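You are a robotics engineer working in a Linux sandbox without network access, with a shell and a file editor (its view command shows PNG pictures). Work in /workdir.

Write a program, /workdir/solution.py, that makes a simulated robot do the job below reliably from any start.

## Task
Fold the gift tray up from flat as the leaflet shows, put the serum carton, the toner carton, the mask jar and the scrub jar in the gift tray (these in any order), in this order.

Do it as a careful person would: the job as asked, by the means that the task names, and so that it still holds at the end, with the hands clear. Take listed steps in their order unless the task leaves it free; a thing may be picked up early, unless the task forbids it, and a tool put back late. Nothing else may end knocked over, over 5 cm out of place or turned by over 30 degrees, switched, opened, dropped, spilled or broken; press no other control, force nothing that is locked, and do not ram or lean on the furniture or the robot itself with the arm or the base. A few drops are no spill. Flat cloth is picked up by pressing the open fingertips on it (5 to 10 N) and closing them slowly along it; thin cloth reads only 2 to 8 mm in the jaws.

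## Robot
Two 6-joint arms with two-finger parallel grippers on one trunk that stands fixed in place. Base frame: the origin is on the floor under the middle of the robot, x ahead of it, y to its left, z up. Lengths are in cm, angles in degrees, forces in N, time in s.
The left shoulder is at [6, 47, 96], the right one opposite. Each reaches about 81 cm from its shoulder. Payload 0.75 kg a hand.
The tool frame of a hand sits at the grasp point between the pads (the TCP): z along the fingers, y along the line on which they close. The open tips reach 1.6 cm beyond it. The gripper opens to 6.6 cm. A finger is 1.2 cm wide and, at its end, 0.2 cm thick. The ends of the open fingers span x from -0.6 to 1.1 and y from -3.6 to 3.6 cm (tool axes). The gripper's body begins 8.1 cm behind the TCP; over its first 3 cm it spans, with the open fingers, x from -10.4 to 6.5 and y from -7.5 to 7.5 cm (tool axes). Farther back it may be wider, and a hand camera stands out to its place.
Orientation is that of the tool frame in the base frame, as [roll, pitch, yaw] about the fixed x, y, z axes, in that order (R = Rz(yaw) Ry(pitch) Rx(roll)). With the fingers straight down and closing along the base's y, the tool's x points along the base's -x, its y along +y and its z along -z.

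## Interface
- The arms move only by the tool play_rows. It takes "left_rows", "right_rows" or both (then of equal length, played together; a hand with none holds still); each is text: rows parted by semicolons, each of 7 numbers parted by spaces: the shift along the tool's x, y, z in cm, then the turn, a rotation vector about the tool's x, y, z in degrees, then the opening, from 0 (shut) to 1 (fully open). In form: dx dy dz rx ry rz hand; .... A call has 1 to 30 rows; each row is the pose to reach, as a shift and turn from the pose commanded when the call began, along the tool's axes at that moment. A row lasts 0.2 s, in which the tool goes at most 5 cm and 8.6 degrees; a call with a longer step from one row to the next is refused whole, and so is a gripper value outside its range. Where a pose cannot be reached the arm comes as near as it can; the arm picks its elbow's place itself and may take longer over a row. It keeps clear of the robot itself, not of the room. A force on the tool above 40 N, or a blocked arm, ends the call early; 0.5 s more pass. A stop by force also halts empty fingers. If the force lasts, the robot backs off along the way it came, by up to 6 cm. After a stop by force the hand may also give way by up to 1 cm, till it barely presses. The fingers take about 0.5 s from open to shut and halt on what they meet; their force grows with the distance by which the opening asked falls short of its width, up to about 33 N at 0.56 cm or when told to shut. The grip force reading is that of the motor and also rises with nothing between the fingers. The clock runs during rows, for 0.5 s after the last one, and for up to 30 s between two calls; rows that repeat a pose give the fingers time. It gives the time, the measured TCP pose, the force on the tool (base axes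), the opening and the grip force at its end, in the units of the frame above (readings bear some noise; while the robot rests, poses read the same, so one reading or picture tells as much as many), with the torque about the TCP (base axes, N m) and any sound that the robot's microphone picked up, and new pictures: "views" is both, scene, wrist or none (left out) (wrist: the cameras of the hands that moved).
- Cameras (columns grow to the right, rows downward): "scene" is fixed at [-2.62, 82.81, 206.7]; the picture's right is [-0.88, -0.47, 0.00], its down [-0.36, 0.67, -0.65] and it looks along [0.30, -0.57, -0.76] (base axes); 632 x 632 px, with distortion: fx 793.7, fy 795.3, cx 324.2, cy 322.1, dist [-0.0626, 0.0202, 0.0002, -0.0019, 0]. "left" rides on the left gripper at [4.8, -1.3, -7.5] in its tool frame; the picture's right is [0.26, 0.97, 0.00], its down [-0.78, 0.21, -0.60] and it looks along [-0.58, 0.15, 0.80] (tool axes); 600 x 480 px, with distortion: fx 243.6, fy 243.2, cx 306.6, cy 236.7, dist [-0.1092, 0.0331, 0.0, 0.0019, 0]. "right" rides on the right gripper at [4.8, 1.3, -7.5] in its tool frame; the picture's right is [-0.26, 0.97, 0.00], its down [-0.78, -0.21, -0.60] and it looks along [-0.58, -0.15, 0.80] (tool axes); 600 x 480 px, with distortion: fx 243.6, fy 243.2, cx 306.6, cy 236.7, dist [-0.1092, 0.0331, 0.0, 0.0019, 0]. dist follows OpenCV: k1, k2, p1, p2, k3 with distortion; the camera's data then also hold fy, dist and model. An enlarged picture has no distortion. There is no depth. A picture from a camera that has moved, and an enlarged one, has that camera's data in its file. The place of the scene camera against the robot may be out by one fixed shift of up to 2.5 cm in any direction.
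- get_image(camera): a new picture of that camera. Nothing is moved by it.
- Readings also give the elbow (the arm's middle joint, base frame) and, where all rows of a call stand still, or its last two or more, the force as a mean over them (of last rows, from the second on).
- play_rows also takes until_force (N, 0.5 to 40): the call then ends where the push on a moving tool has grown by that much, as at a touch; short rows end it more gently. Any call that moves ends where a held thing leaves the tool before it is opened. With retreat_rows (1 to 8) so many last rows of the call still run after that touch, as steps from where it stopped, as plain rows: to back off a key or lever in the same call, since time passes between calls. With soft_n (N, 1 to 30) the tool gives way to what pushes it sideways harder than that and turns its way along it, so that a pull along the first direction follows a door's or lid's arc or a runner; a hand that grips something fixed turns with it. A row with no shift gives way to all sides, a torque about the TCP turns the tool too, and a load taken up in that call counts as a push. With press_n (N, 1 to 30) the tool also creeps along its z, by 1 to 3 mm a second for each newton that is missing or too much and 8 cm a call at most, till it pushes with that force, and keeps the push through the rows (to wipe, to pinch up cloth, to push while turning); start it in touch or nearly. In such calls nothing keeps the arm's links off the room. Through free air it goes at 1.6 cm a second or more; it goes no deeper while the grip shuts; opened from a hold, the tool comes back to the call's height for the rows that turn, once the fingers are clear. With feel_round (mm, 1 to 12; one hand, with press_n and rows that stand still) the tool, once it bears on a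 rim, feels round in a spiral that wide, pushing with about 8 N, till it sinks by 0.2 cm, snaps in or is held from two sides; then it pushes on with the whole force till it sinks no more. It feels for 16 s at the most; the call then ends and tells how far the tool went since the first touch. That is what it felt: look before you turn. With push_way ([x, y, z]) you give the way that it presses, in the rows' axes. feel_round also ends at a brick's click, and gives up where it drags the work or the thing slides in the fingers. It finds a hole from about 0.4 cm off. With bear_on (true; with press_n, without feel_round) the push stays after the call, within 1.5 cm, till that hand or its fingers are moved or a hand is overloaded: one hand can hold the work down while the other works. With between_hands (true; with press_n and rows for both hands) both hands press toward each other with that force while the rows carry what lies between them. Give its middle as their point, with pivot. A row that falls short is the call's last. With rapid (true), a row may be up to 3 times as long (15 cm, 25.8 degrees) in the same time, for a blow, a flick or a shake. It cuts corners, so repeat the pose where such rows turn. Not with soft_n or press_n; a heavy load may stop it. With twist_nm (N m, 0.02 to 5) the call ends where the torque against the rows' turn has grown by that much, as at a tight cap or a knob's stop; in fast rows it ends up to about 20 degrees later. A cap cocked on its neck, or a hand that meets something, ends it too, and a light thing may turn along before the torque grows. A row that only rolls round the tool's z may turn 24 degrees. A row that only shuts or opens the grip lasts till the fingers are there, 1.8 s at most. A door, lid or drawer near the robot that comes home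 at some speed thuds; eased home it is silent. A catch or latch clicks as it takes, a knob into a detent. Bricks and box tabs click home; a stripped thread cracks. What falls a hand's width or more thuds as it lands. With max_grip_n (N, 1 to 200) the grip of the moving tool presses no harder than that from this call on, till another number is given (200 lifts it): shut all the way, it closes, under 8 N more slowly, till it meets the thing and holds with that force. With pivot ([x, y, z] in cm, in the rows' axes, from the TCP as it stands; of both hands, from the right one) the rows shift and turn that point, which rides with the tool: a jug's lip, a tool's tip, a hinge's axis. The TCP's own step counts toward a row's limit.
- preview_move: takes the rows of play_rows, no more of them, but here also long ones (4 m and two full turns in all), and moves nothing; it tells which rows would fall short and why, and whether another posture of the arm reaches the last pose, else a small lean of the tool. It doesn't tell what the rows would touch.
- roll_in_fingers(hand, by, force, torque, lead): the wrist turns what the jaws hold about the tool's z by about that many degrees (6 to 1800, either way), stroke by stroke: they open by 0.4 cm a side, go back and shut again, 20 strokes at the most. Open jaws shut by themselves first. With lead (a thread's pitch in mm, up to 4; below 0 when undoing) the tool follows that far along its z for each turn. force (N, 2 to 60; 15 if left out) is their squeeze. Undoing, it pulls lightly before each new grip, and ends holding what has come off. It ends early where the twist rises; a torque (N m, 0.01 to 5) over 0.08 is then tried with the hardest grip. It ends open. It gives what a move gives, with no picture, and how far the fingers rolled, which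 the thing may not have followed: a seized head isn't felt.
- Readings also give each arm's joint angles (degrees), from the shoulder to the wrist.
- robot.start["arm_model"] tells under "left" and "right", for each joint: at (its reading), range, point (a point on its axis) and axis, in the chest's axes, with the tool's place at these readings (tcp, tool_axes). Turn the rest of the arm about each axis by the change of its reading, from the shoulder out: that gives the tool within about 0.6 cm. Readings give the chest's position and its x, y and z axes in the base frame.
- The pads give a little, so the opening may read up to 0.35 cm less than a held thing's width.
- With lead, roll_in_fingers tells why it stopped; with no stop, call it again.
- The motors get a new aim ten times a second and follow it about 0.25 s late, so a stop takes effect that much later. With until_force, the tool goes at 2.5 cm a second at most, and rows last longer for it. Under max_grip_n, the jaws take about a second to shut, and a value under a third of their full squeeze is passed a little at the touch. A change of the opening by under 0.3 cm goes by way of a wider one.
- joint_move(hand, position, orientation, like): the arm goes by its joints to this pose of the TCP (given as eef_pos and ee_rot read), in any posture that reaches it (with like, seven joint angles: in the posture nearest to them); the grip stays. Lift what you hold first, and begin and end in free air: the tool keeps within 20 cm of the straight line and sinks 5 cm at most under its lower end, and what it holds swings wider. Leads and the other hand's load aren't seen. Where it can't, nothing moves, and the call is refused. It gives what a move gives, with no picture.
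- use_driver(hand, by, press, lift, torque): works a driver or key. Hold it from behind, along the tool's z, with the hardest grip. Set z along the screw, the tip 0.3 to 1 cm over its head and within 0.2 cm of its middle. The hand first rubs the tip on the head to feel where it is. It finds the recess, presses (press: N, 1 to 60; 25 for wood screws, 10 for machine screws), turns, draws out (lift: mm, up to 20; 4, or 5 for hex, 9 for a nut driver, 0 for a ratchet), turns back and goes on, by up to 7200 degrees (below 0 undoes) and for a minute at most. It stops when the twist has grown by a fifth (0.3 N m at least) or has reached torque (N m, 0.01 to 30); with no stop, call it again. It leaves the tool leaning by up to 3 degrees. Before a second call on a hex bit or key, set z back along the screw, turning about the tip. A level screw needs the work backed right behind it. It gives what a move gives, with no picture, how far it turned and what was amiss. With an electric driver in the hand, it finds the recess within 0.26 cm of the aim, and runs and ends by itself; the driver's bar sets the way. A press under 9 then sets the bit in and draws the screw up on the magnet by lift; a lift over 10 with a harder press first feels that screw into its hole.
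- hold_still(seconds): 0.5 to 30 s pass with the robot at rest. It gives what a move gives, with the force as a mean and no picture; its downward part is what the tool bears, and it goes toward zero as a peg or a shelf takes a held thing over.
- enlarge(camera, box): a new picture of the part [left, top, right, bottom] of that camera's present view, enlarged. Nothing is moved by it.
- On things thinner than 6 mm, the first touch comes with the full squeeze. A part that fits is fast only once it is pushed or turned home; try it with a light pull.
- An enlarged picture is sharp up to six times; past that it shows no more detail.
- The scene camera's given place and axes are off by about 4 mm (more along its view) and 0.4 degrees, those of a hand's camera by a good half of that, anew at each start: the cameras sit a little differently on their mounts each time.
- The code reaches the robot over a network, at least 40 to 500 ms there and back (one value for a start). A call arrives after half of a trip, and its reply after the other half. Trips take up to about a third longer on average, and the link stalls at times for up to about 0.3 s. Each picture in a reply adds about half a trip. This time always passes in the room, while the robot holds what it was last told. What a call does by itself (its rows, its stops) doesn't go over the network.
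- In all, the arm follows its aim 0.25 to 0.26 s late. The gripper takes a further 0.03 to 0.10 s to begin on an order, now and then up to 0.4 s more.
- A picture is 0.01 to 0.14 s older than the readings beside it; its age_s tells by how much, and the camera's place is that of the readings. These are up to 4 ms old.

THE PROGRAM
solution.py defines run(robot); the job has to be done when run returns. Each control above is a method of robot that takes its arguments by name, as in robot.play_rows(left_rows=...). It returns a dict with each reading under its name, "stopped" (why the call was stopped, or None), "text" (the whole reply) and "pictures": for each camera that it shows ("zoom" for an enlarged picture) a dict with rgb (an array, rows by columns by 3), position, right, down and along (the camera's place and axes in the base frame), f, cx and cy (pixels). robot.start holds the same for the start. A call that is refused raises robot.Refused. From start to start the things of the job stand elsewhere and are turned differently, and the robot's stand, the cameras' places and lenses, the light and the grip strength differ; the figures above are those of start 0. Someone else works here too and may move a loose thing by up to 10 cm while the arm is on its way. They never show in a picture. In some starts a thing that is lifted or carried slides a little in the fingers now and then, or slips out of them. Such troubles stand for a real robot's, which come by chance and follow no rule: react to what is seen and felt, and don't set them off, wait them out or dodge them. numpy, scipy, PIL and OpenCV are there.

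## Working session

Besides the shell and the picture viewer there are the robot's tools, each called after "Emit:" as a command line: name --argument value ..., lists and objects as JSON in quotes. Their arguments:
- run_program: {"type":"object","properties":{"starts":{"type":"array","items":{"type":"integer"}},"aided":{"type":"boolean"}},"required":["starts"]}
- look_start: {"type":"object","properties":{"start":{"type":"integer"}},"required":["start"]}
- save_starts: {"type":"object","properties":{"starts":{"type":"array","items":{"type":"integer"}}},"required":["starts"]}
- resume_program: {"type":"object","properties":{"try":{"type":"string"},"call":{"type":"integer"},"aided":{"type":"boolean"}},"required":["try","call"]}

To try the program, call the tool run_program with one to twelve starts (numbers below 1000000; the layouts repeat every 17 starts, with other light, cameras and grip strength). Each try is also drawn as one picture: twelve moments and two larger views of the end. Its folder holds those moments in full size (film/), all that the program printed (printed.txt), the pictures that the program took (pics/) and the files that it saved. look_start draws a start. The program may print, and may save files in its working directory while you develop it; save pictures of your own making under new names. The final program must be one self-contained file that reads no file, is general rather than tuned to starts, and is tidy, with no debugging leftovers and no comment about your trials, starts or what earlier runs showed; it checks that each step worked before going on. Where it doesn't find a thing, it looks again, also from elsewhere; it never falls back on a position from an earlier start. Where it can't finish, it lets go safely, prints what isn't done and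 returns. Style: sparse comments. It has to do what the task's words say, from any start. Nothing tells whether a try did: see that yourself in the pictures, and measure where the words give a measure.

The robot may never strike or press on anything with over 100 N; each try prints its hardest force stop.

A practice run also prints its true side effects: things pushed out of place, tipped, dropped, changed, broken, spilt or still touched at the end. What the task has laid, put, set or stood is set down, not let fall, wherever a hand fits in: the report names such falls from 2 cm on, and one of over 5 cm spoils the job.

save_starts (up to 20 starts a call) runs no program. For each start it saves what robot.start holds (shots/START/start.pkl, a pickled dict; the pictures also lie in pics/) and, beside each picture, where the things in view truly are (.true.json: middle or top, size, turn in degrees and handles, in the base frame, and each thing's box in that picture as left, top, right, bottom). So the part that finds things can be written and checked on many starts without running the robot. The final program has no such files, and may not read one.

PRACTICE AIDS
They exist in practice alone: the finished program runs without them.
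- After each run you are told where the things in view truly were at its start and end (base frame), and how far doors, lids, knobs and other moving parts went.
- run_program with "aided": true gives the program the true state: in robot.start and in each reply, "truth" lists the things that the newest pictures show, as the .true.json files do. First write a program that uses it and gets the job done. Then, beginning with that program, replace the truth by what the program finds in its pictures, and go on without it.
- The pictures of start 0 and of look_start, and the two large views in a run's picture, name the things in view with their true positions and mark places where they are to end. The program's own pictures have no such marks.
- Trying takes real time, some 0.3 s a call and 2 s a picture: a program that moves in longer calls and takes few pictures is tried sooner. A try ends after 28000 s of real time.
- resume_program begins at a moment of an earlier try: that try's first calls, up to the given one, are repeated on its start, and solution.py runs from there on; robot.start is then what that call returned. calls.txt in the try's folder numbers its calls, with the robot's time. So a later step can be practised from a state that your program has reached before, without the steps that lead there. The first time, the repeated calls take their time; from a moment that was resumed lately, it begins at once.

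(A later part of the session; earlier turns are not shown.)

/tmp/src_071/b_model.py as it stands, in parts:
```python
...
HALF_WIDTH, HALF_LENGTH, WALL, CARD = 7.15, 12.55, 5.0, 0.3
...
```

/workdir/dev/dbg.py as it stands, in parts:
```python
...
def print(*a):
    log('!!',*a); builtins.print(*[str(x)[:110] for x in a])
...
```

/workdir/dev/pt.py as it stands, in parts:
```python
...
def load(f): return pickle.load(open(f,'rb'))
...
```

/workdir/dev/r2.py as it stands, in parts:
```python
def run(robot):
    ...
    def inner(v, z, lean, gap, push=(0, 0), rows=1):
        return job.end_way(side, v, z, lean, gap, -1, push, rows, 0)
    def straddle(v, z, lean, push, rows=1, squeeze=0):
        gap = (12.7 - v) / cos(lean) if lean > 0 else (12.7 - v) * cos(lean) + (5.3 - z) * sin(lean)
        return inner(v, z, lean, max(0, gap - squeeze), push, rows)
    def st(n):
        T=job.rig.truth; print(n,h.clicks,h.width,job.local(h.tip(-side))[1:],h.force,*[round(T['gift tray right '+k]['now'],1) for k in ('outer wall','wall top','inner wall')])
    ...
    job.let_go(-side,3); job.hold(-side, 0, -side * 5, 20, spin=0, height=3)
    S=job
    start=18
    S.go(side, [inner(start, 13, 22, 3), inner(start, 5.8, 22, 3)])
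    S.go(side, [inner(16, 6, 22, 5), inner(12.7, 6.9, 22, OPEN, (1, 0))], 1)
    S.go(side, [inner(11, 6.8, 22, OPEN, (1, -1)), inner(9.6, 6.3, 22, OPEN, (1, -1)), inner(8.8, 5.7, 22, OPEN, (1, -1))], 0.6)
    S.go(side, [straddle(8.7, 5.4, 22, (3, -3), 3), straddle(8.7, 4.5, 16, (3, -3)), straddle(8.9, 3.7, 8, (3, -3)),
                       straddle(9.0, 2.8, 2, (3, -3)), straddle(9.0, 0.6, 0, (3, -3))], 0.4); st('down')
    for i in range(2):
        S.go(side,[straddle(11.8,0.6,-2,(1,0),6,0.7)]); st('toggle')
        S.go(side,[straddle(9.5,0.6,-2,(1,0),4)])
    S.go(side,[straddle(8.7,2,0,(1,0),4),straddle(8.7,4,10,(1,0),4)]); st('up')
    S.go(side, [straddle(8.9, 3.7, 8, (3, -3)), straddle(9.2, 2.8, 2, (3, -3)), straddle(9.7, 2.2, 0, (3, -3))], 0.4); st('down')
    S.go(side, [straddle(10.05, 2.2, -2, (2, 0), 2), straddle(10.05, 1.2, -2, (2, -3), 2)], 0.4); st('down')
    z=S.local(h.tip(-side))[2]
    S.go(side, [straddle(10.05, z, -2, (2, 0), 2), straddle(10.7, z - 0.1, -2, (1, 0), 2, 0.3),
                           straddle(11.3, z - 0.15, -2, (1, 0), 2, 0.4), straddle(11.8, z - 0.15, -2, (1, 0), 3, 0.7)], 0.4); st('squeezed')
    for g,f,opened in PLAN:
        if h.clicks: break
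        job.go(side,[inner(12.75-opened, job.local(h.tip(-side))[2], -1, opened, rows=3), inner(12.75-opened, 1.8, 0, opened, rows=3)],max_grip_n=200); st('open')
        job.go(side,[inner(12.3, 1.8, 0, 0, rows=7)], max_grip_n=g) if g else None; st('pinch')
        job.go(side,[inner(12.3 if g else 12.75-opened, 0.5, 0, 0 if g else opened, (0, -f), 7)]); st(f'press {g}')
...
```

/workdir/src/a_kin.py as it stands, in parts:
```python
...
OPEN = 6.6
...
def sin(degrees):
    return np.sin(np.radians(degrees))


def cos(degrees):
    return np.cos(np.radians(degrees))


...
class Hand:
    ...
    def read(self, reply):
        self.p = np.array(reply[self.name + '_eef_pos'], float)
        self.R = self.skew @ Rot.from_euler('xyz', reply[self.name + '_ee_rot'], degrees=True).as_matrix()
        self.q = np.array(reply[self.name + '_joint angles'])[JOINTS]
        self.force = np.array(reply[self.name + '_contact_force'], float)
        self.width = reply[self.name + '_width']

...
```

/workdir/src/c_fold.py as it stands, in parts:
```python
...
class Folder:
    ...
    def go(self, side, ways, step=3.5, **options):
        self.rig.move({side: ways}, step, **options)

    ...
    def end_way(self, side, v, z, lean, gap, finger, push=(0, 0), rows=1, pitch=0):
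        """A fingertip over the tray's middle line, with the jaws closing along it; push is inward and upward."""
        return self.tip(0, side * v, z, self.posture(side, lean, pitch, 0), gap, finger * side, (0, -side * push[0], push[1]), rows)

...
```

Emit:
resume_program --try "071_start102" --call 242 --aided true

```text
start 102: the program crashed; ended at 523 s after 5 calls; force stops 1, the hardest at 45 N; side effects: none; picture: runs/074_start102/film.png
truly, at the start (base frame, cm): gift tray middle [51.9, 1.5, 74.9], turned -90.0 degrees; serum carton middle [58.6, 28.6, 76.5], turned 174.0 degrees; gift tray inside top [52.3, 1.5, 75.1], turned -90.0 degrees; toner carton middle [66.9, -30.9, 76.5], turned 141.0 degrees; mask jar middle [57.6, 35.8, 76.8], turned 168.0 degrees; scrub jar middle [41.6, -23.2, 76.8], turned 66.0 degrees; gift tray left front ear middle [42.3, 16.9, 74.9], turned to 0.0 degrees (shut 90.0, open 0.0); gift tray right front ear middle [42.4, -13.9, 74.9], turned to 0.0 degrees (shut 90.0, open 0.0); gift tray front wall middle [42.2, 1.5, 74.9], turned to 0.0 degrees (shut 90.0, open 0.0); gift tray left outer wall middle [51.8, 16.7, 74.9], turned to 0.0 degrees (shut 90.0, open 0.0); gift tray left wall top middle [51.8, 19.6, 74.9], turned to 0.0 degrees (shut 90.0, open 0.0); gift tray left inner wall middle [51.8, 22.4, 74.9], turned to 0.0 degrees (shut 90.0, open 0.0); gift tray right outer wall middle [52.0, -13.6, 74.9], turned to 0.0 degrees (shut 90.0, open 0.0); gift tray right wall top middle [52.0, -16.5, 74.9], turned to 0.0 degrees (shut 90.0, open 0.0); blue work board middle [53.9, 1.5, 74.4], turned -90.0 degrees; gift tray right inner wall middle [52.0, -19.4, 74.9], turned to 0.0 degrees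 (shut 90.0, open 0.0)
truly, at the end (base frame, cm): gift tray middle [42.7, 1.9, 74.9], turned -93.0 degrees; gift tray inside top [43.1, 1.9, 75.1], turned -93.0 degrees; toner carton middle [67.0, -30.9, 76.5], turned 141.0 degrees; mask jar middle [57.6, 35.8, 76.8], turned 168.0 degrees; scrub jar middle [41.9, -31.3, 76.8], turned 67.0 degrees; gift tray left front ear middle [39.4, 14.4, 77.3], turned to 90.0 degrees (shut 90.0, open 0.0); gift tray left back ear middle [47.2, 14.1, 77.3], turned to 87.0 degrees (shut 90.0, open 0.0); gift tray left outer wall middle [43.5, 17.1, 75.0], turned to 0.1 degrees (shut 90.0, open 0.0); gift tray front wall middle [35.6, 2.3, 77.5], turned to 91.5 degrees (shut 90.0, open 0.0); gift tray back wall middle [49.7, 1.6, 77.5], turned to 91.5 degrees (shut 90.0, open 0.0); gift tray right inner wall middle [41.9, -13.4, 81.9], turned to 1.5 degrees (shut 90.0, open 0.0); gift tray left wall top middle [43.6, 19.9, 75.0], turned to -0.0 degrees (shut 90.0, open 0.0); gift tray right wall top middle [41.8, -14.0, 79.1], turned to 52.8 degrees (shut 90.0, open 0.0); blue work board middle [54.0, 1.5, 74.4], turned -90.0 degrees; gift tray left inner wall middle [43.8, 22.8, 75.0], turned to -0.0 degrees (shut 90.0, open 0.0); gift tray right outer wall middle [41.9, -12.3, 76.9], turned to 47.8 degrees (shut 90.0, open 0.0)
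truly, parts that move: gift tray left front ear turns from 90 (shut) to 0 (open) degrees: 0 at the start, 0 to 90.1 on the way, 90 at the end; gift tray right front ear turns from 90 (shut) to 0 (open) degrees: 0 at the start, 0 to 0 on the way, 0 at the end; gift tray front wall turns from 90 (shut) to 0 (open) degrees: 0 at the start, 0 to 91.5 on the way, 91.5 at the end; gift tray left outer wall turns from 90 (shut) to 0 (open) degrees: 0 at the start, 0 to 0.1 on the way, 0.1 at the end; gift tray left wall top turns from 90 (shut) to 0 (open) degrees: 0 at the start, 0 to 0 on the way, -0 at the end; gift tray left inner wall turns from 90 (shut) to 0 (open) degrees: 0 at the start, 0 to 0 on the way, -0 at the end; gift tray right outer wall turns from 90 (shut) to 0 (open) degrees: 0 at the start, 0 to 48.2 on the way, 47.8 at the end; gift tray right wall top turns from 90 (shut) to 0 (open) degrees: 0 at the start, 0 to 52.9 on the way, 52.8 at the end
Traceback (most recent call last):
  File "solution.py", line 1527, in run
    job.let_go(-side,3); job.hold(-side, 0, -side * 5, 20, spin=0, height=3)
                         ~~~~~~~~^^^^^^^^^^^^^^^^^^^^^^^^^^^^^^^^^^^^^^^^^^^
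  File "solution.py", line 474, in hold
    found = self.touch(side, lambda z, push: self.tip(u, v, z, R, push=push), CARD)
  File "solution.py", line 460, in touch
    self.go(side, [make(level - depth, (0, 0, -3))], 0.7)
    ~~~~~~~^^^^^^^^^^^^^^^^^^^^^^^^^^^^^^^^^^^^^^^^^^^^^^
  File "solution.py", line 439, in go
    self.rig.move({side: ways}, step, **options)
    ~~~~~~~~~~~~~^^^^^^^^^^^^^^^^^^^^^^^^^^^^^^^
  File "solution.py", line 1466, in move
    try: return _Rig.move(S,ways,step,**o)
                ~~~~~~~~~^^^^^^^^^^^^^^^^^
  File "solution.py", line 278, in move
    raise Trouble(stopped)
<run_path>.Trouble: stopped in row 4 (left hand): the force on the tool passed its limit at 45 N (the readings are from after the stop); the commanded pose is now the measured one
```

```bash
cd /workdir; sed -i 's/    job.let_go(-side,3); job.hold/    job.let_go(-side,6); g=job.rig.hands[-side]; job.rig.jump(-side,Way(*g.pose(g.goal),0)); job.hold/' dev/r2.py; ./mkres dev/r2.py 071_start102:242
```

```text
(no output)
```

Emit:
resume_program --try "071_start102" --call 242 --aided true

```text
start 102: the program ran to its end; ended at 586 s after 33 calls; force stops 0; side effects: gift tray is still touched; gift tray right side is still touched; gift tray right roll is still touched; gift tray right inner is still touched; picture: runs/075_start102/film.png
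truly, at the start (base frame, cm): gift tray middle [51.9, 1.5, 74.9], turned -90.0 degrees; serum carton middle [58.6, 28.6, 76.5], turned 174.0 degrees; gift tray inside top [52.3, 1.5, 75.1], turned -90.0 degrees; toner carton middle [66.9, -30.9, 76.5], turned 141.0 degrees; mask jar middle [57.6, 35.8, 76.8], turned 168.0 degrees; scrub jar middle [41.6, -23.2, 76.8], turned 66.0 degrees; gift tray left front ear middle [42.3, 16.9, 74.9], turned to 0.0 degrees (shut 90.0, open 0.0); gift tray right front ear middle [42.4, -13.9, 74.9], turned to 0.0 degrees (shut 90.0, open 0.0); gift tray front wall middle [42.2, 1.5, 74.9], turned to 0.0 degrees (shut 90.0, open 0.0); gift tray left outer wall middle [51.8, 16.7, 74.9], turned to 0.0 degrees (shut 90.0, open 0.0); gift tray left wall top middle [51.8, 19.6, 74.9], turned to 0.0 degrees (shut 90.0, open 0.0); gift tray left inner wall middle [51.8, 22.4, 74.9], turned to 0.0 degrees (shut 90.0, open 0.0); gift tray right outer wall middle [52.0, -13.6, 74.9], turned to 0.0 degrees (shut 90.0, open 0.0); gift tray right wall top middle [52.0, -16.5, 74.9], turned to 0.0 degrees (shut 90.0, open 0.0); blue work board middle [53.9, 1.5, 74.4], turned -90.0 degrees; gift tray right inner wall middle [52.0, -19.4, 74.9], turned to 0.0 degrees (shut 90.0, open 0.0)
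truly, at the end (base frame, cm): gift tray middle [42.4, 1.7, 74.9], turned -94.0 degrees; serum carton middle [44.2, 35.0, 76.5], turned -178.0 degrees; gift tray inside top [42.8, 1.7, 75.1], turned -94.0 degrees; toner carton middle [67.0, -30.9, 76.5], turned 141.0 degrees; mask jar middle [57.6, 35.8, 76.8], turned 168.0 degrees; scrub jar middle [41.9, -31.3, 76.8], turned 67.0 degrees; gift tray right outer wall middle [41.4, -11.8, 77.3], turned to 67.7 degrees (shut 90.0, open 0.0); gift tray right inner wall middle [41.5, -10.2, 80.1], turned to 89.7 degrees (shut 90.0, open 0.0); gift tray right back ear middle [45.4, -10.9, 77.3], turned to 88.9 degrees (shut 90.0, open 0.0); gift tray right wall top middle [41.3, -12.8, 80.0], turned to 27.1 degrees (shut 90.0, open 0.0); gift tray left back ear middle [47.2, 13.8, 77.3], turned to 86.8 degrees (shut 90.0, open 0.0); gift tray left front ear middle [39.3, 14.2, 77.3], turned to 89.9 degrees (shut 90.0, open 0.0); gift tray back wall middle [49.4, 1.2, 77.5], turned to 91.2 degrees (shut 90.0, open 0.0); gift tray left outer wall middle [43.4, 16.8, 75.0], turned to 0.8 degrees (shut 90.0, open 0.0); gift tray front wall middle [35.3, 2.2, 77.5], turned to 91.2 degrees (shut 90.0, open 0.0); gift tray left wall top middle [43.7, 19.7, 75.0], turned to -0.0 degrees (shut 90.0, open 0.0)
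truly, parts that move: gift tray left front ear turns from 90 (shut) to 0 (open) degrees: 0 at the start, 0 to 90.1 on the way, 89.9 at the end; gift tray right front ear turns from 90 (shut) to 0 (open) degrees: 0 at the start, 0 to 90.5 on the way, 88.9 at the end; gift tray front wall turns from 90 (shut) to 0 (open) degrees: 0 at the start, 0 to 91.5 on the way, 91.2 at the end; gift tray left outer wall turns from 90 (shut) to 0 (open) degrees: 0 at the start, 0 to 1.1 on the way, 0.8 at the end; gift tray left wall top turns from 90 (shut) to 0 (open) degrees: 0 at the start, 0 to 0 on the way, -0 at the end; gift tray left inner wall turns from 90 (shut) to 0 (open) degrees: 0 at the start, 0 to 0 on the way, -0 at the end; gift tray right outer wall turns from 90 (shut) to 0 (open) degrees: 0 at the start, 0 to 90.5 on the way, 67.7 at the end; gift tray right wall top turns from 90 (shut) to 0 (open) degrees: 0 at the start, 0 to 99.8 on the way, 27.1 at the end
down 0 3.74 [-9.   0.7] [ -6.8 -10.9   6.6] 90.5 99.8 44.9
toggle 0 0.81 [-11.9   0.5] [ 0.8 -1.1 -2.1] 90.3 69.4 110.7
toggle 0 2.08 [-10.7   0.4] [ 8.2  7.5 -4. ] 90.3 29.0 131.5
up 0 4.24 [-8.9  2.5] [ 11.    9.6 -13.7] 74.4 26.8 96.7
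down 0 3.87 [-9.2  1.6] [-5.3 -9.2  0.7] 81.1 2.1 122.2
down 0 3.59 [-9.3  1. ] [-5.4 -6.4  5.8] 84.3 2.0 127.8
squeezed 0 3.53 [-9.4  1. ] [ 7.  10.7 -3.4] 84.6 2.2 128.3
open 0 3.61 [-9.5  1. ] [ 12.3  19.1 -13.4] 83.9 6.6 124.0
pinch 0 3.77 [-9.4  1.1] [  7.2  14.2 -12.5] 82.9 13.5 117.0
press 9 0 3.7 [-9.5  0.4] [-0.2  5.3 14.4] 82.9 16.0 115.2
open 0 3.51 [-9.6  0.5] [ 12.   18.1 -15.2] 83.8 7.3 123.4
pinch 0 3.51 [-9.6  0.5] [ 12.   18.1 -15.2] 83.8 7.3 123.4
press 0 0 3.49 [-9.6  0.4] [3.8 9.6 8.5] 84.0 6.4 124.3
open 0 3.49 [-9.6  0.5] [ 12.8  19.7 -15.9] 84.0 5.8 124.8
pinch 0 4.2 [-9.6  1.2] [ 5.3 11.  -7.5] 77.6 18.8 106.2
press 4 0 4.2 [-9.7  0.4] [-2.9  1.5  9.8] 76.3 26.2 98.3
open 0 3.82 [-9.8  0.7] [  7.7  11.6 -12.9] 78.1 3.6 119.5
pinch 0 3.87 [-9.8  0.8] [  8.3  12.9 -11.9] 77.5 6.0 117.2
press 14 0 3.84 [-9.9  0.4] [-2.4  3.6 22.6] 77.7 6.4 117.2
open 0 3.78 [-9.9  0.6] [  9.4  13.8 -12.2] 78.0 3.4 119.6
pinch 0 4.31 [-10.1   1.2] [ 5.6  6.8 -6.2] 71.5 19.2 99.4
press 2 0 4.26 [-10.4   0.4] [-3.2 -2.8 13.6] 67.7 27.1 89.7
```

```bash
cd /workdir; python3 - <<'E'
s=open('dev/r2.py').read()
a=s.index("    S.go(side,[straddle(8.7,2,0"); b=s.index("    S.go(side, [straddle(10.05, 2.2")
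s=s[:a]+"""    S.go(side, [inner(8.6, 0.8, 0, OPEN, rows=4), inner(8.6, 9, 0, OPEN)]); st('out')
    def outer(a, force):
        return S.end_way(side, HALF_LENGTH + 4 * cos(a) + 0.15, 0.15 + 4 * sin(a), 38, OPEN, 1, (force * sin(a), force * cos(a)))
    S.go(side, [S.end_way(side, v, z, 38, OPEN, 1) for v, z in ((20, 11), (20, 5), (18, 2.5))])
    S.go(side, [outer(a, 3) for a in range(35, 91, 11)], 0.6)
    S.go(side, [straddle(8.7, 5.4, 22, (3, -3), 3), straddle(8.7, 4.5, 16, (3, -3)), straddle(8.9, 3.7, 8, (3, -3)), straddle(9.2, 2.8, 2, (3, -3)), straddle(9.7, 2.2, 0, (3, -3))], 0.4); st('down')
"""+s[b:]
s=s.replace("for i in range(2):","for i in range(3):")
open('dev/r2.py','w').write(s)
E
./mkres dev/r2.py 071_start102:242
```

```text
(no output)
```

Emit:
resume_program --try "071_start102" --call 242 --aided true

```text
start 102: the program ran to its end; ended at 566 s after 23 calls; force stops 0; side effects: gift tray is still touched; gift tray right side is still touched; gift tray right inner is still touched; picture: runs/076_start102/film.png
truly, at the start (base frame, cm): gift tray middle [51.9, 1.5, 74.9], turned -90.0 degrees; serum carton middle [58.6, 28.6, 76.5], turned 174.0 degrees; gift tray inside top [52.3, 1.5, 75.1], turned -90.0 degrees; toner carton middle [66.9, -30.9, 76.5], turned 141.0 degrees; mask jar middle [57.6, 35.8, 76.8], turned 168.0 degrees; scrub jar middle [41.6, -23.2, 76.8], turned 66.0 degrees; gift tray left front ear middle [42.3, 16.9, 74.9], turned to 0.0 degrees (shut 90.0, open 0.0); gift tray right front ear middle [42.4, -13.9, 74.9], turned to 0.0 degrees (shut 90.0, open 0.0); gift tray front wall middle [42.2, 1.5, 74.9], turned to 0.0 degrees (shut 90.0, open 0.0); gift tray left outer wall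 middle [51.8, 16.7, 74.9], turned to 0.0 degrees (shut 90.0, open 0.0); gift tray left wall top middle [51.8, 19.6, 74.9], turned to 0.0 degrees (shut 90.0, open 0.0); gift tray left inner wall middle [51.8, 22.4, 74.9], turned to 0.0 degrees (shut 90.0, open 0.0); gift tray right outer wall middle [52.0, -13.6, 74.9], turned to 0.0 degrees (shut 90.0, open 0.0); gift tray right wall top middle [52.0, -16.5, 74.9], turned to 0.0 degrees (shut 90.0, open 0.0); blue work board middle [53.9, 1.5, 74.4], turned -90.0 degrees; gift tray right inner wall middle [52.0, -19.4, 74.9], turned to 0.0 degrees (shut 90.0, open 0.0)
truly, at the end (base frame, cm): gift tray middle [42.7, 2.2, 74.9], turned -93.0 degrees; serum carton middle [44.2, 35.0, 76.5], turned -178.0 degrees; gift tray inside top [43.1, 2.2, 75.1], turned -93.0 degrees; toner carton middle [67.0, -30.9, 76.5], turned 141.0 degrees; mask jar middle [57.6, 35.9, 76.8], turned 168.0 degrees; scrub jar middle [41.9, -31.3, 76.8], turned 67.0 degrees; gift tray right outer wall middle [42.1, -10.3, 77.5], turned to 90.4 degrees (shut 90.0, open 0.0); gift tray right inner wall middle [42.1, -9.7, 77.6], turned to 95.2 degrees (shut 90.0, open 0.0); gift tray right wall top middle [42.1, -10.0, 80.1], turned to 85.4 degrees (shut 90.0, open 0.0); gift tray right back ear middle [46.0, -10.2, 77.3], turned to 89.8 degrees (shut 90.0, open 0.0); gift tray left back ear middle [47.2, 14.4, 77.3], turned to 86.8 degrees (shut 90.0, open 0.0); gift tray left front ear middle [39.4, 14.6, 77.3], turned to 89.8 degrees (shut 90.0, open 0.0); gift tray back wall middle [49.8, 1.9, 77.5], turned to 91.3 degrees (shut 90.0, open 0.0); gift tray front wall middle [35.6, 2.6, 77.5], turned to 91.3 degrees (shut 90.0, open 0.0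); gift tray left outer wall middle [43.4, 17.3, 75.0], turned to 0.2 degrees (shut 90.0, open 0.0); gift tray left wall top middle [43.6, 20.2, 75.0], turned to -0.0 degrees (shut 90.0, open 0.0)
truly, parts that move: gift tray left front ear turns from 90 (shut) to 0 (open) degrees: 0 at the start, 0 to 90.1 on the way, 89.8 at the end; gift tray right front ear turns from 90 (shut) to 0 (open) degrees: 0 at the start, 0 to 90.5 on the way, 89.8 at the end; gift tray front wall turns from 90 (shut) to 0 (open) degrees: 0 at the start, 0 to 91.5 on the way, 91.3 at the end; gift tray left outer wall turns from 90 (shut) to 0 (open) degrees: 0 at the start, 0 to 0.2 on the way, 0.2 at the end; gift tray left wall top turns from 90 (shut) to 0 (open) degrees: 0 at the start, 0 to 0 on the way, -0 at the end; gift tray left inner wall turns from 90 (shut) to 0 (open) degrees: 0 at the start, 0 to 0 on the way, -0 at the end; gift tray right outer wall turns from 90 (shut) to 0 (open) degrees: 0 at the start, 0 to 90.5 on the way, 90.4 at the end; gift tray right wall top turns from 90 (shut) to 0 (open) degrees: 0 at the start, 0 to 99.8 on the way, 85.4 at the end
down 0 3.75 [-9.   0.7] [ -4.8 -10.8   5.9] 90.5 99.8 45.4
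toggle 0 0.82 [-11.9   0.4] [ 5.2  3.  -1. ] 90.3 71.4 108.7
toggle 2 0.86 [-11.8   0.4] [5.  1.9 1. ] 90.3 80.9 99.5
toggle 2 0.86 [-11.7   0.4] [6.7 3.9 0.9] 90.4 81.6 98.8
out 2 6.6 [-8.6  8.9] [-0.4 -0.7 -3.2] 89.5 81.4 97.7
down 2 3.03 [-9.5  2. ] [ -4.8 -10.2   3.8] 89.9 84.6 94.6
down 2 2.7 [-9.9  0.6] [-4.2 -7.6  2.8] 89.5 85.0 94.2
squeezed 2 0.85 [-11.6   0.4] [3.3 1.9 0.2] 90.4 85.4 95.2
```

```bash
cd /workdir; python3 - <<'E'
s=open('dev/r2.py').read()
s=s.replace("""        S.go(side,[straddle(11.8,0.6,-2,(1,0),6,0.7)]); st('toggle')
        S.go(side,[straddle(9.5,0.6,-2,(1,0),4)])""","""        S.go(side,[straddle(11.8 if i else 11,0.6,-2,(1,0),6,0.7 if i else 0)]); st('toggle')
        S.go(side,[straddle(9.1,0.6,-2,(1,0),4)])""")
open('dev/r2.py','w').write(s)
E
./mkres dev/r2.py 071_start102:242
```

```text
(no output)
```

Emit:
resume_program --try "071_start102" --call 242 --aided true

```text
start 102: the program ran to its end; ended at 592 s after 35 calls; force stops 0; side effects: gift tray is still touched; gift tray right side is still touched; gift tray right inner is still touched; picture: runs/077_start102/film.png
truly, at the start (base frame, cm): gift tray middle [51.9, 1.5, 74.9], turned -90.0 degrees; serum carton middle [58.6, 28.6, 76.5], turned 174.0 degrees; gift tray inside top [52.3, 1.5, 75.1], turned -90.0 degrees; toner carton middle [66.9, -30.9, 76.5], turned 141.0 degrees; mask jar middle [57.6, 35.8, 76.8], turned 168.0 degrees; scrub jar middle [41.6, -23.2, 76.8], turned 66.0 degrees; gift tray left front ear middle [42.3, 16.9, 74.9], turned to 0.0 degrees (shut 90.0, open 0.0); gift tray right front ear middle [42.4, -13.9, 74.9], turned to 0.0 degrees (shut 90.0, open 0.0); gift tray front wall middle [42.2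, 1.5, 74.9], turned to 0.0 degrees (shut 90.0, open 0.0); gift tray left outer wall middle [51.8, 16.7, 74.9], turned to 0.0 degrees (shut 90.0, open 0.0); gift tray left wall top middle [51.8, 19.6, 74.9], turned to 0.0 degrees (shut 90.0, open 0.0); gift tray left inner wall middle [51.8, 22.4, 74.9], turned to 0.0 degrees (shut 90.0, open 0.0); gift tray right outer wall middle [52.0, -13.6, 74.9], turned to 0.0 degrees (shut 90.0, open 0.0); gift tray right wall top middle [52.0, -16.5, 74.9], turned to 0.0 degrees (shut 90.0, open 0.0); blue work board middle [53.9, 1.5, 74.4], turned -90.0 degrees; gift tray right inner wall middle [52.0, -19.4, 74.9], turned to 0.0 degrees (shut 90.0, open 0.0)
truly, at the end (base frame, cm): gift tray middle [42.7, 2.2, 74.9], turned -93.0 degrees; serum carton middle [44.2, 35.0, 76.5], turned -178.0 degrees; gift tray inside top [43.1, 2.2, 75.1], turned -93.0 degrees; toner carton middle [67.0, -30.9, 76.5], turned 141.0 degrees; mask jar middle [57.6, 35.9, 76.8], turned 168.0 degrees; scrub jar middle [41.9, -31.2, 76.8], turned 67.0 degrees; gift tray right outer wall middle [42.1, -10.4, 77.5], turned to 89.7 degrees (shut 90.0, open 0.0); gift tray right inner wall middle [42.1, -9.7, 77.7], turned to 101.0 degrees (shut 90.0, open 0.0); gift tray right wall top middle [42.1, -10.0, 80.1], turned to 79.4 degrees (shut 90.0, open 0.0); gift tray right back ear middle [46.0, -10.2, 77.3], turned to 89.6 degrees (shut 90.0, open 0.0); gift tray left back ear middle [47.2, 14.4, 77.3], turned to 86.8 degrees (shut 90.0, open 0.0); gift tray left front ear middle [39.4, 14.6, 77.3], turned to 89.9 degrees (shut 90.0, open 0.0); gift tray back wall middle [49.8, 1.9, 77.5], turned to 91.0 degrees (shut 90.0, open 0.0); gift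 tray front wall middle [35.6, 2.6, 77.5], turned to 91.1 degrees (shut 90.0, open 0.0); gift tray left outer wall middle [43.4, 17.3, 75.0], turned to 0.1 degrees (shut 90.0, open 0.0); gift tray left wall top middle [43.6, 20.2, 75.0], turned to -0.0 degrees (shut 90.0, open 0.0)
truly, parts that move: gift tray left front ear turns from 90 (shut) to 0 (open) degrees: 0 at the start, 0 to 90.1 on the way, 89.9 at the end; gift tray right front ear turns from 90 (shut) to 0 (open) degrees: 0 at the start, 0 to 90.4 on the way, 89.6 at the end; gift tray front wall turns from 90 (shut) to 0 (open) degrees: 0 at the start, 0 to 91.5 on the way, 91.1 at the end; gift tray left outer wall turns from 90 (shut) to 0 (open) degrees: 0 at the start, 0 to 0.1 on the way, 0.1 at the end; gift tray left wall top turns from 90 (shut) to 0 (open) degrees: 0 at the start, 0 to 0 on the way, -0 at the end; gift tray left inner wall turns from 90 (shut) to 0 (open) degrees: 0 at the start, 0 to 0 on the way, -0 at the end; gift tray right outer wall turns from 90 (shut) to 0 (open) degrees: 0 at the start, 0 to 90.6 on the way, 89.7 at the end; gift tray right wall top turns from 90 (shut) to 0 (open) degrees: 0 at the start, 0 to 99.9 on the way, 79.4 at the end
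down 0 3.72 [-9.   0.7] [-5.8 -9.3  6.2] 90.5 99.9 45.3
toggle 0 1.87 [-10.9   0.5] [ 1.   0.6 -4.7] 88.8 78.3 90.2
toggle 0 2.1 [-10.6   0.4] [ 7.8  8.  -3.7] 90.3 28.9 131.5
toggle 0 2.02 [-10.6   0.4] [ 8.   7.9 -4.3] 90.5 28.5 133.0
out 0 6.59 [-8.6  8.8] [-0.6 -0.2 -2.9] 51.9 51.0 69.3
down 0 3.09 [-9.5  2. ] [ -6.  -12.8   3.9] 90.6 62.3 86.7
down 0 2.67 [-10.    0.9] [-5.4 -9.6  4.8] 88.6 69.1 90.8
squeezed 0 0.84 [-11.7   0.7] [-1.1 -2.2 -0.8] 90.4 69.4 110.7
open 0 0.98 [-11.6   1.6] [ 5.8  6.8 -4.7] 89.9 71.4 108.7
pinch 0 0.83 [-11.7   1.7] [7.  7.9 0. ] 89.9 71.2 108.9
press 9 0 0.93 [-11.6   1.2] [-1.8 -0.9 23.7] 90.0 77.7 102.7
open 0 0.96 [-11.6   1.5] [ 7.4  8.5 -5.9] 89.7 77.4 102.9
pinch 0 0.96 [-11.6   1.5] [ 7.4  8.5 -5.9] 89.7 77.4 102.9
press 0 0 0.95 [-11.6   0.5] [0.9 1.6 3.4] 89.7 77.9 102.4
open 0 1.35 [-11.3   1.9] [ 5.3  6.5 -4.3] 89.6 77.3 101.7
pinch 0 0.85 [-11.6   2. ] [ 6.9  8.2 -0.2] 89.7 77.0 103.3
press 4 0 0.89 [-11.6   1.7] [-4.4 -3.5 23.1] 90.2 79.0 101.4
open 2 1.28 [-11.3   1.9] [ 5.5  6.6 -2.5] 89.6 78.8 100.5
pinch 2 0.87 [-11.6   1.9] [ 7.5  7.8 -0.3] 89.7 79.2 101.2
press 14 2 0.91 [-11.6   0.7] [ 2.9  4.5 22.3] 89.7 79.4 101.0
```

```bash
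cd /workdir; W=170 ./lg 071_start102 . | grep -n -m1 'cannot reach'; W=170 ./lg 071_start102 . | awk '/STEP draw/{f=1} f' | head -60; python3 - <<'E'
import pickle
s=pickle.load(open('/workdir/shots/0/start.pkl','rb'))
print(s['arm_model']['left']['range'],s['arm_model']['left']['point'],s['arm_model']['left']['at'])
E
```

```text
51:!! the left hand cannot reach [52.5 1.7 75.8]
STEP draw the blank near 1
[56] pull l [8.8 21 1.8] w0.00 e[0.4 0 -0.2] o0.0 F[1 0 2.] T51.9,1.5,0
[56] pull r [8.6 -20.9 1.8] w0.00 e[0.2 0.1 -0.2] o0.0 F[-0 -0 2.] T51.9,1.5,0
[57] touch l [8.3 21.2 -0.3] w0.00 e[-0.1 0.2 -0.1] o0.0 F[-2 1 7.] T51.9,1.5,0
[58] touch r [8.5 -21.2 -0 ] w0.00 e[0.1 -0.2 0.2] o0.0 F[-5 -1 10.] T51.9,1.5,0
[59] pull l [-2.8 21.4 -0.2] w0.00 e[0.3 0.4 0.1] o0.0 F[6 -2 -1.] T42.0,1.6,0
[59] pull r [-2.8 -21.4 0.1] w0.00 e[0.4 -0.4 0.1] o0.0 F[7 3 -1.] T42.0,1.6,0
[60] pull l [-2.2 21 7.9] w0.00 e[-0 0 -0.1] o0.0 F[1 1 -3.] T41.9,1.6,0
[60] pull r [-2.2 -21.1 7.8] w0.00 e[0.1 -0.1 -0.2] o0.0 F[-1 0 -4.] T41.9,1.6,0
CAL True [41.8 1.5 74.8 -0.4] [-0.1 -0.1 -0.1 0.7 -0.7 -0.2] [-4 1 1 -0 -0.1 -0.2] [0.9 -0 -1.2 -0 0.2 -0.5] T41.9,1.6,0
LOOK v9 t=128 [41.8 1.5 74.8 -0.5] w=0.006 | T41.9,1.6,0
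STEP raise the front wall 1
[69] hold l [10.2 -0.5 2.3] w0.00 e[-0.2 0 -0.2] o0.0 F[0 0 2.] T41.9,1.6,0
[70] touch l [10.3 -0.4 -0.3] w0.00 e[-0.1 0.1 -0.4] o0.0 F[-7 5 6.] T41.9,1.6,0
[70] touch l [10.3 -0.4 -0.3] w0.00 e[-0.1 0.1 -0.4] o0.0 F[-7 5 6.] T41.9,1.6,0
!! the left hand cannot reach [52.5 1.7 75.8]
[71] back_off r [3.4 -16.9 19.8][-3.1 -17 19.8] w6.56 e[0.1 0.1 -0.1] o0.0 F[1 1 2.] T41.9,1.6,0
[71] back_off l [10.4 -0.4 -0.4] w0.00 e[-0 0.1 -0.5] o0.0 F[-4 5 5.] T41.9,1.6,0
!! the left hand cannot reach [52.5 1.7 76.2]
[71] back_off l [10.4 -0.4 -0.4] w0.00 e[-0 0.1 -0.5] o0.0 F[-4 5 5.] T41.9,1.6,0
!! the left hand cannot reach [52.5 1.7 76.2]
[71] back_off l [10.4 -0.4 -0.4] w0.00 e[-0 0.1 -0.5] o0.0 F[-4 5 5.] T41.9,1.6,0
!! the left hand cannot reach [52.5 1.7 76.2]
LOOK v10 t=143 [41.7 1.8 74.8 -0.1] w=0.006 fw=18 rfe=-6 lfe=-4 | T41.9,1.9,0
STEP raise the front wall 2
[76] hold l [1.5 2.1 2.5] w0.00 e[0.1 0.1 -0 ] o0.0 F[1 -1 2.] T41.9,1.9,0
[77] touch l [1.5 2.4 -0.3] w0.00 e[0 0.4 -0.4] o0.0 F[0 1 2.] T41.9,1.9,0
[78] touch l [1.5 2.4 -0.3] w0.00 e[0 0.4 0.1] o0.0 F[-7 8 11.] T41.9,1.9,0
[79] hold l [1.6 2.4 0.3] w0.00 e[0 0.3 0.1] o-0.6 F[-5 2 27.] T41.9,1.9,0
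[80] fold_wall r [-6.5 -6.5 4.1][-12.8 -6 2.5] w6.56 e[0.1 0 -0 ] o0.0 F[1 0 2.] T41.9,1.9,0
[81] fold_wall r [-3.2 -7.3 2.8][-9.5 -6.7 1 ] w6.56 e[2 -0.7 0.3] o0.0 F[-4 -4 2.] T41.9,1.9,0
[82] fold_wall r [1.8 -7.4 4.9][-4.5 -6.9 3.2] w6.56 e[1.2 -0.8 -0.2] o0.0 F[-6 -6 2.] T41.9,1.9,0
[83] fold_wall r [-5.5 -6.4 8.7][-11.8 -5.8 7.1] w6.56 e[-0.1 0.2 0.1] o0.0 F[1 1 -4.] T41.9,1.9,0
[84] crease r [-12.9 -6 2 ] w0.00 e[-0.1 0 0 ] o0.0 F[1 1 2.] T41.9,1.9,0
[86] crease r [-1.7 -8.7 0.1] w0.00 e[1.6 -2.6 -1.9] o0.0 F[-7 -5 10.] T41.9,1.9,0
[87] crease r [-9 -6.1 7.8] w0.00 e[-0 -0.1 -0.2] o0.0 F[2 3 -3.] T41.9,1.9,0
[88] let_go l [1.6 2.4 7.8] w0.00 e[-0 0 -0.2] o-0.6 F[0 0 -4.] T41.9,1.9,0
LOOK v11 t=182 [41.8 1.8 74.8 -0.2] w=0.006 fw=7 rfe=-4 | T41.9,1.9,0
STEP raise the front wall 3
[93] hold l [10.4 -0.7 2.3] w0.00 e[-0.1 0.1 -0.2] o-0.6 F[-5 5 2.] T41.9,1.9,0
[94] touch l [10.5 -0.7 0.4] w0.00 e[0.1 0.1 0.3] o-0.6 F[-7 7 9.] T42.0,1.9,0
[95] hold l [10.5 -0.7 0.3] w0.00 e[0 0 0.1] o-0.5 F[-2 1 19.] T42.0,1.9,0
[96] start_long_walls r [-8.1 -1.5 4.1][-13.7 -4.5 2.1] w6.58 e[-0.1 0.3 0.1] o0.0 F[0 1 1.] T42.0,1.9,0
[97] touch r [-8.5 -1.9 1.4][-14 -5 -0.5] w6.58 e[-0.5 -0.2 -0.3] o0.0 F[0 -0 3.] T41.9,1.9,0
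[98] touch r [-8.5 -1.9 0.8][-14 -5 -1.] w6.58 e[-0.5 -0.2 -0.4] o0.0 F[0 1 2.] T41.9,1.9,0
[99] touch r [-8.6 -2.1 0.1][-14.1 -5.2 -1.7] w6.58 e[-0.6 -0.3 -0.5] o0.0 F[-3 -4 3.] T41.9,1.9,0
[100] touch r [-8.5 -2 -0 ][-14 -5.1 -1.9] w6.55 e[-0.5 -0.2 -0.2] o0.0 F[-5 -8 8.] fw=-3 T41.9,1.9,0
[101] start_long_walls r [-6.6 -1.4 0.1][-12 -4.6 -2 ] w6.57 e[-0.2 0.3 0 ] o0.0 F[-14 -5 8.] fw=-2 T42.0,1.9,0
[102] start_long_walls r [-6.4 -1.4 3.1][-11.7 -4.7 1.1] w6.57 e[-0.2 0.3 -0.4] o0.0 F[-10 -0 -4.] bw=8 T42.1,1.9,0
[103] start_long_walls r [-2.6 -1.4 12.1][-7.9 -4.7 10 ] w6.57 e[-0.2 0.3 0.1] o0.0 F[-9 0 -0.] bw=36 fw=4 T43.5,1.9,0
[104] start_long_walls r [-6.6 -5 0.3][-13 -4.4 -1.4] w6.57 e[-0 0.4 0.3] o0.0 F[0 2 4.] T42.1,1.9,1
[105] start_long_walls r [3.3 -5.7 13 ][-2.9 -5.1 10.8] w6.57 e[0.1 -0.2 -0.3] o0.0 F[-8 -6 0.] bw=49 fw=4 T44.8,2.1,0
[106] start_long_walls r [-1.3 -5.3 13 ][-1.6 -5.2 12.9] w0.34 e[0.6 -0.4 -0.9] o0.0 F[10 11 -2.] bw=51 fw=13 T45.1,2.1,0
[107] start_long_walls r [-4.9 -5.3 7 ] w0.27 e[0.3 -0.5 -0 ] o0.0 F[-9 -9 2.] bw=23 low=2 row=2 T42.7,2.1,0
[108] start_long_walls r [-4.8 -4.9 8.6][-8.6 -4.5 7.4] w4.03 e[-0.1 0.1 -0 ] o0.0 F[3 5 -2.] bw=20 fw=45 low=2 row=2 T42.6,2.1,0
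[109] start_long_walls r [-6.8 -4.9 14.3][-10.7 -4.5 13.3] w4.03 e[-0.2 0.1 -0.2] o0.0 F[-0 0 -4.] bw=20 fw=45 low=2 row=2 T42.6,2.1,0
[110] let_go l [10.7 -0.4 6 ] w0.00 e[0 -0.1 -0 ] o-0.5 F[-0 0 -3.] bw=20 fw=44 T42.2,2.2,0
LOOK v12 t=235 [42.1 2.1 74.8 -0.2] w=0.006 fw=46 bw=21 | bw=20 fw=44 T42.2,2.2,0
STEP raise the front wall 4
[115] hold l [1.3 2 2.4] w0.00 e[-0.2 -0 -0.1] o-0.5 F[-0 1 3.] bw=20 fw=44 T42.2,2.2,0
[[-175.0, 175.0], [-104.0, 70.0], [0.0, 0.0], [2.0, 178.0], [-175.0, 175.0], [-105.0, 126.0], [-175.0, 175.0]] [[6.0, 47.0, -4.8], [6.0, 47.0, 0.0], [6.0, 47.0, 0.0], [10.87, 51.89, 29.8], [24.95, 66.04, 28.56], [31.99, 73.11, 27.94], [31.77, 72.91, 17.47]] [-45.13, 1.8, 0.0, 91.75, -0.09, 88.08, -44.96]
```

```bash
cd /workdir; for r in 106 111; do W=200 ./lg 071_start$r . | grep -B12 -A14 'not in the jaws' | cut -c1-170; echo; done
```

```text
SPOT v board n=7 [40.7 6.6 74.7] 2 s=0.50 
SPOT v serum carton n=7 [28.9 40.8 76.5] 83 s=0.84 ([29.0, 41.6, 76.5], 84.0)
SPOT v toner carton n=7 [31.9 -27.4 76.6] 70 s=0.70 ([32.0, -27.8, 76.5], -112.0)
SPOT v mask jar n=7 [55 26.7 77.1] 0 s=0.95 ([55.9, 26.7, 76.8], 121.0)
SPOT v scrub jar n=7 [56.7 -3.8 77 ] 0 s=0.90 ([57.7, -3.8, 76.8], -161.0)
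STEP clear the scrub jar away 1
[22] approach r [18.8 -13.4 9.4][16.8 -7.1 9.3] w6.60 e[-0.4 0.1 -0.2] o0.0 F[-9 -8 1.] T39.2,6.1,2
[23] approach r [18.9 -13.2 5.1][16.8 -6.9 5.1] w6.60 e[-0.3 0.3 0 ] o0.0 F[1 1 2.] T39.2,6.1,2
SPOT v2 scrub jar n=1 [56.4 -4.1 77.1] 0 s=0.78 ([57.7, -3.8, 76.8], -161.0)
[25] transfer r [18.4 -13.7 0.5][16.3 -7.4 0.5] w6.60 e[-0.5 0.2 -0.2] o0.0 F[-4 -1 2.] T39.2,6.1,2
[26] transfer r [18 -12.6 0.3][16.8 -8.9 0.3] w3.88 e[-0.4 0 -0.4] o0.0 F[-2 -2 3.] T39.2,6.1,2
[27] transfer r [18.5 -13.9 0.3][16.4 -7.6 0.2] w6.61 e[-0.3 -0 -0.5] o0.0 F[-0 -2 1.] T39.2,6.1,2
!! the scrub jar is not in the jaws
[28] back_off l [-4.4 29.8 20.5][0.5 34.3 20.5] w6.61 e[0 0 0.] o0.0 F[5 -2 0.] T39.2,6.1,2
[29] back_off r [18.5 -14 10.9][16.4 -7.7 10.9] w6.61 e[-0 -0.1 -0.3] o0.0 F[-0 -1 -4.] T39.2,6.1,2
LOOK v3 t=52 [38.7 6.2 75.1 1.8] w=0.006 | T39.2,6.1,2
SPOT v scrub jar n=3 [56.9 -3 77 ] 0 s=0.88 ([57.6, -3.1, 76.8], -165.0)
STEP clear the scrub jar away 2
[35] approach r [19.3 -12.9 9.4][17.2 -6.6 9.4] w6.61 e[-0.1 -0.1 -0.2] o0.0 F[-10 -9 0.] T39.2,6.1,2
[36] approach r [19.3 -12.8 5 ][17.3 -6.6 5 ] w6.61 e[-0.1 -0.1 -0 ] o0.0 F[2 1 3.] T39.2,6.1,2
SPOT v4 scrub jar n=1 [56.3 -3.5 77.1] 0 s=0.75 ([57.6, -3.1, 76.8], -165.0)
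[38] transfer r [18.8 -13.3 0.5][16.8 -7 0.6] w6.61 e[0 -0.1 -0.1] o0.0 F[-0 -0 2.] T39.2,6.1,2
[39] transfer r [18.4 -12.1 0.2][17.1 -8.3 0.2] w4.07 e[-0 -0.1 -0.5] o0.0 F[3 3 1.] T39.2,6.1,2
[40] transfer r [18.4 -12.3 7.3][17.1 -8.4 7.3] w4.07 e[0 -0.3 -0.4] o0.0 F[1 -1 -4.] T39.2,6.1,2
[41] set_down r [14.7 -28.4 7.5][13.3 -24.6 7.5] w4.07 e[0.1 0 -0.2] o0.0 F[6 5 -2.] T39.2,6.1,2
[42] set_down r [14.6 -28.4 3.6][13.2 -24.6 3.6] w4.07 e[0 0 -0.1] o0.0 F[2 0 1.] T39.2,6.1,2
[43] set_down r [14.5 -28.5 0.3][13.1 -24.6 0.3] w4.07 e[-0.1 0 -0.2] o0.0 F[-1 -0 1.] T39.2,6.1,2

STEP seat the left tabs 1
[250] seat_tabs l [-0.2 11.8 6.1] w0.01 e[-0.1 0.2 -0.4] o0.7 F[-5 7 1.] liw=96 low=90 lwt=83 riw=86 row=90 rwt=94 T38.4,-12.1,-5
[251] seat_tabs l [-0.1 11.6 5 ] w0.01 e[-0.1 0.1 -0.2] o0.7 F[4 -4 19.] liw=86 low=90 lwt=93 riw=86 row=90 rwt=94 T38.4,-12.1,-5
[252] seat_tabs l [-0 11.5 9.2] w0.01 e[-0 0 0.2] o0.7 F[-1 -0 -2.] liw=86 low=90 lwt=94 riw=86 row=90 rwt=94 T38.4,-12.1,-5
LOOK v20 t=510 [37.9 -12.4 74.5 -5.2] w=0.014 row=91 rwt=88 riw=92 low=90 lwt=88 liw=92 | liw=86 low=90 lwt=94 riw=86 row=90 rwt=94 T38.4,-12.1,-5
STEP put the mask jar in the tray 1
[258] approach r [25.7 -31 9.5][25.1 -24.5 9.5] w6.59 e[-0.2 -0.2 -0.2] o0.4 F[-10 -1 -0.] liw=86 low=90 lwt=94 riw=86 row=90 rwt=94 T38.4,-12.1,-5
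[259] approach r [25.8 -31.1 5.2][25.2 -24.6 5.2] w6.59 e[-0.1 -0.3 0 ] o0.4 F[1 1 2.] liw=86 low=90 lwt=94 riw=86 row=90 rwt=94 T38.4,-12.1,-5
SPOT v21 mask jar n=1 [62.3 -42.9 76.1] 0 s=0.42 ([27.8, 11.8, 76.8], 101.0)
[261] transfer r [27.3 -31.6 0.9][26.7 -25.1 0.9] w6.59 e[0.1 -0.1 0.3] o0.4 F[-0 0 4.] liw=86 low=90 lwt=94 riw=86 row=90 rwt=94 T38.4,-12.1,-5
[262] transfer r [26.8 -28.4 0.3] w0.01 e[-0.1 -0.1 -0.2] o0.4 F[3 0 3.] liw=86 low=90 lwt=94 riw=86 row=90 rwt=94 T38.4,-12.1,-5
[263] transfer r [26.9 -31.6 0.3][26.3 -25.1 0.3] w6.61 e[-0.3 -0.1 -0.3] o0.4 F[-2 -0 3.] liw=86 low=90 lwt=94 riw=86 row=90 rwt=94 T38.4,-12.1,-5
!! the mask jar is not in the jaws
[264] back_off l [-8.9 47.5 20.3][-4.7 52.6 20.3] w6.61 e[-0 -0 -0.1] o0.7 F[5 -1 0.] liw=86 low=90 lwt=94 riw=86 row=90 rwt=94 T38.4,-12.1,-5
[265] back_off r [26.9 -31.7 11.4][26.2 -25.1 11.4] w6.61 e[-0 -0.1 0 ] o0.4 F[-1 -1 -4.] liw=86 low=90 lwt=94 riw=86 row=90 rwt=94 T38.4,-12.1,-5
LOOK v22 t=536 [37.9 -12.3 74.5 -5.1] w=0.014 row=91 rwt=88 riw=92 low=92 lwt=88 liw=92 | liw=86 low=90 lwt=94 riw=86 row=90 rwt=94 T38.4,-12.1,-5
SPOT v23 mask jar n=3 [61.9 -38.6 76.1] 0 s=0.33 ([27.8, 11.8, 76.8], 101.0)
SPOT v24 mask jar n=7 [27.4 10.9 76.5] 0 s=0.46 ([27.8, 11.8, 76.8], 101.0)
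STEP slide the tray back 1
[276] drag r [9.2 0.1 9 ][5.2 0.1 9 ] w4.03 e[0.1 0.1 -0 ] o0.4 F[-4 -2 0.] liw=86 low=90 lwt=94 riw=86 row=90 rwt=94 T38.4,-12.1,-5
[278] drag r [11 2.1 9 ][8 1.8 9 ] w3.06 e[-0.1 -0.1 -0 ] o0.4 F[-0 -0 -2.] liw=86 low=90 lwt=94 riw=86 row=90 rwt=94 T40.0,-11.0,0
LOOK v25 t=558 [39.6 -11.2 74.5 0.3] w=0.014 row=91 rwt=88 riw=92 low=91 lwt=88 liw=92 | liw=86 low=90 lwt=94 riw=86 row=90 rwt=94 T40.0,-11.0,0
STEP put the mask jar in the tray 2
[284] approach r [-9.6 20.3 9.6][-15.3 23.6 9.6] w6.61 e[-0.4 -0.2 -0.2] o0.4 F[-5 -12 -0.] liw=86 low=90 lwt=94 riw=86 row=90 rwt=94 T40.0,-11.0,0
[285] approach r [-9.5 20.5 5.2][-15.2 23.9 5.2] w6.61 e[-0.4 0 -0.1] o0.4 F[0 2 1.] liw=86 low=90 lwt=94 riw=86 row=90 rwt=94 T40.0,-11.0,0
SPOT v26 mask jar n=1 [27.8 11.5 76.5] 0 s=0.97 ([27.8, 11.8, 76.8], 101.0)
[287] transfer r [-9 20.9 0.5][-14.8 24.2 0.5] w6.61 e[-0.3 -0.2 -0.3] o0.4 F[-0 -3 1.] liw=86 low=90 lwt=94 riw=86 row=90 rwt=94 T40.0,-11.0,0
```

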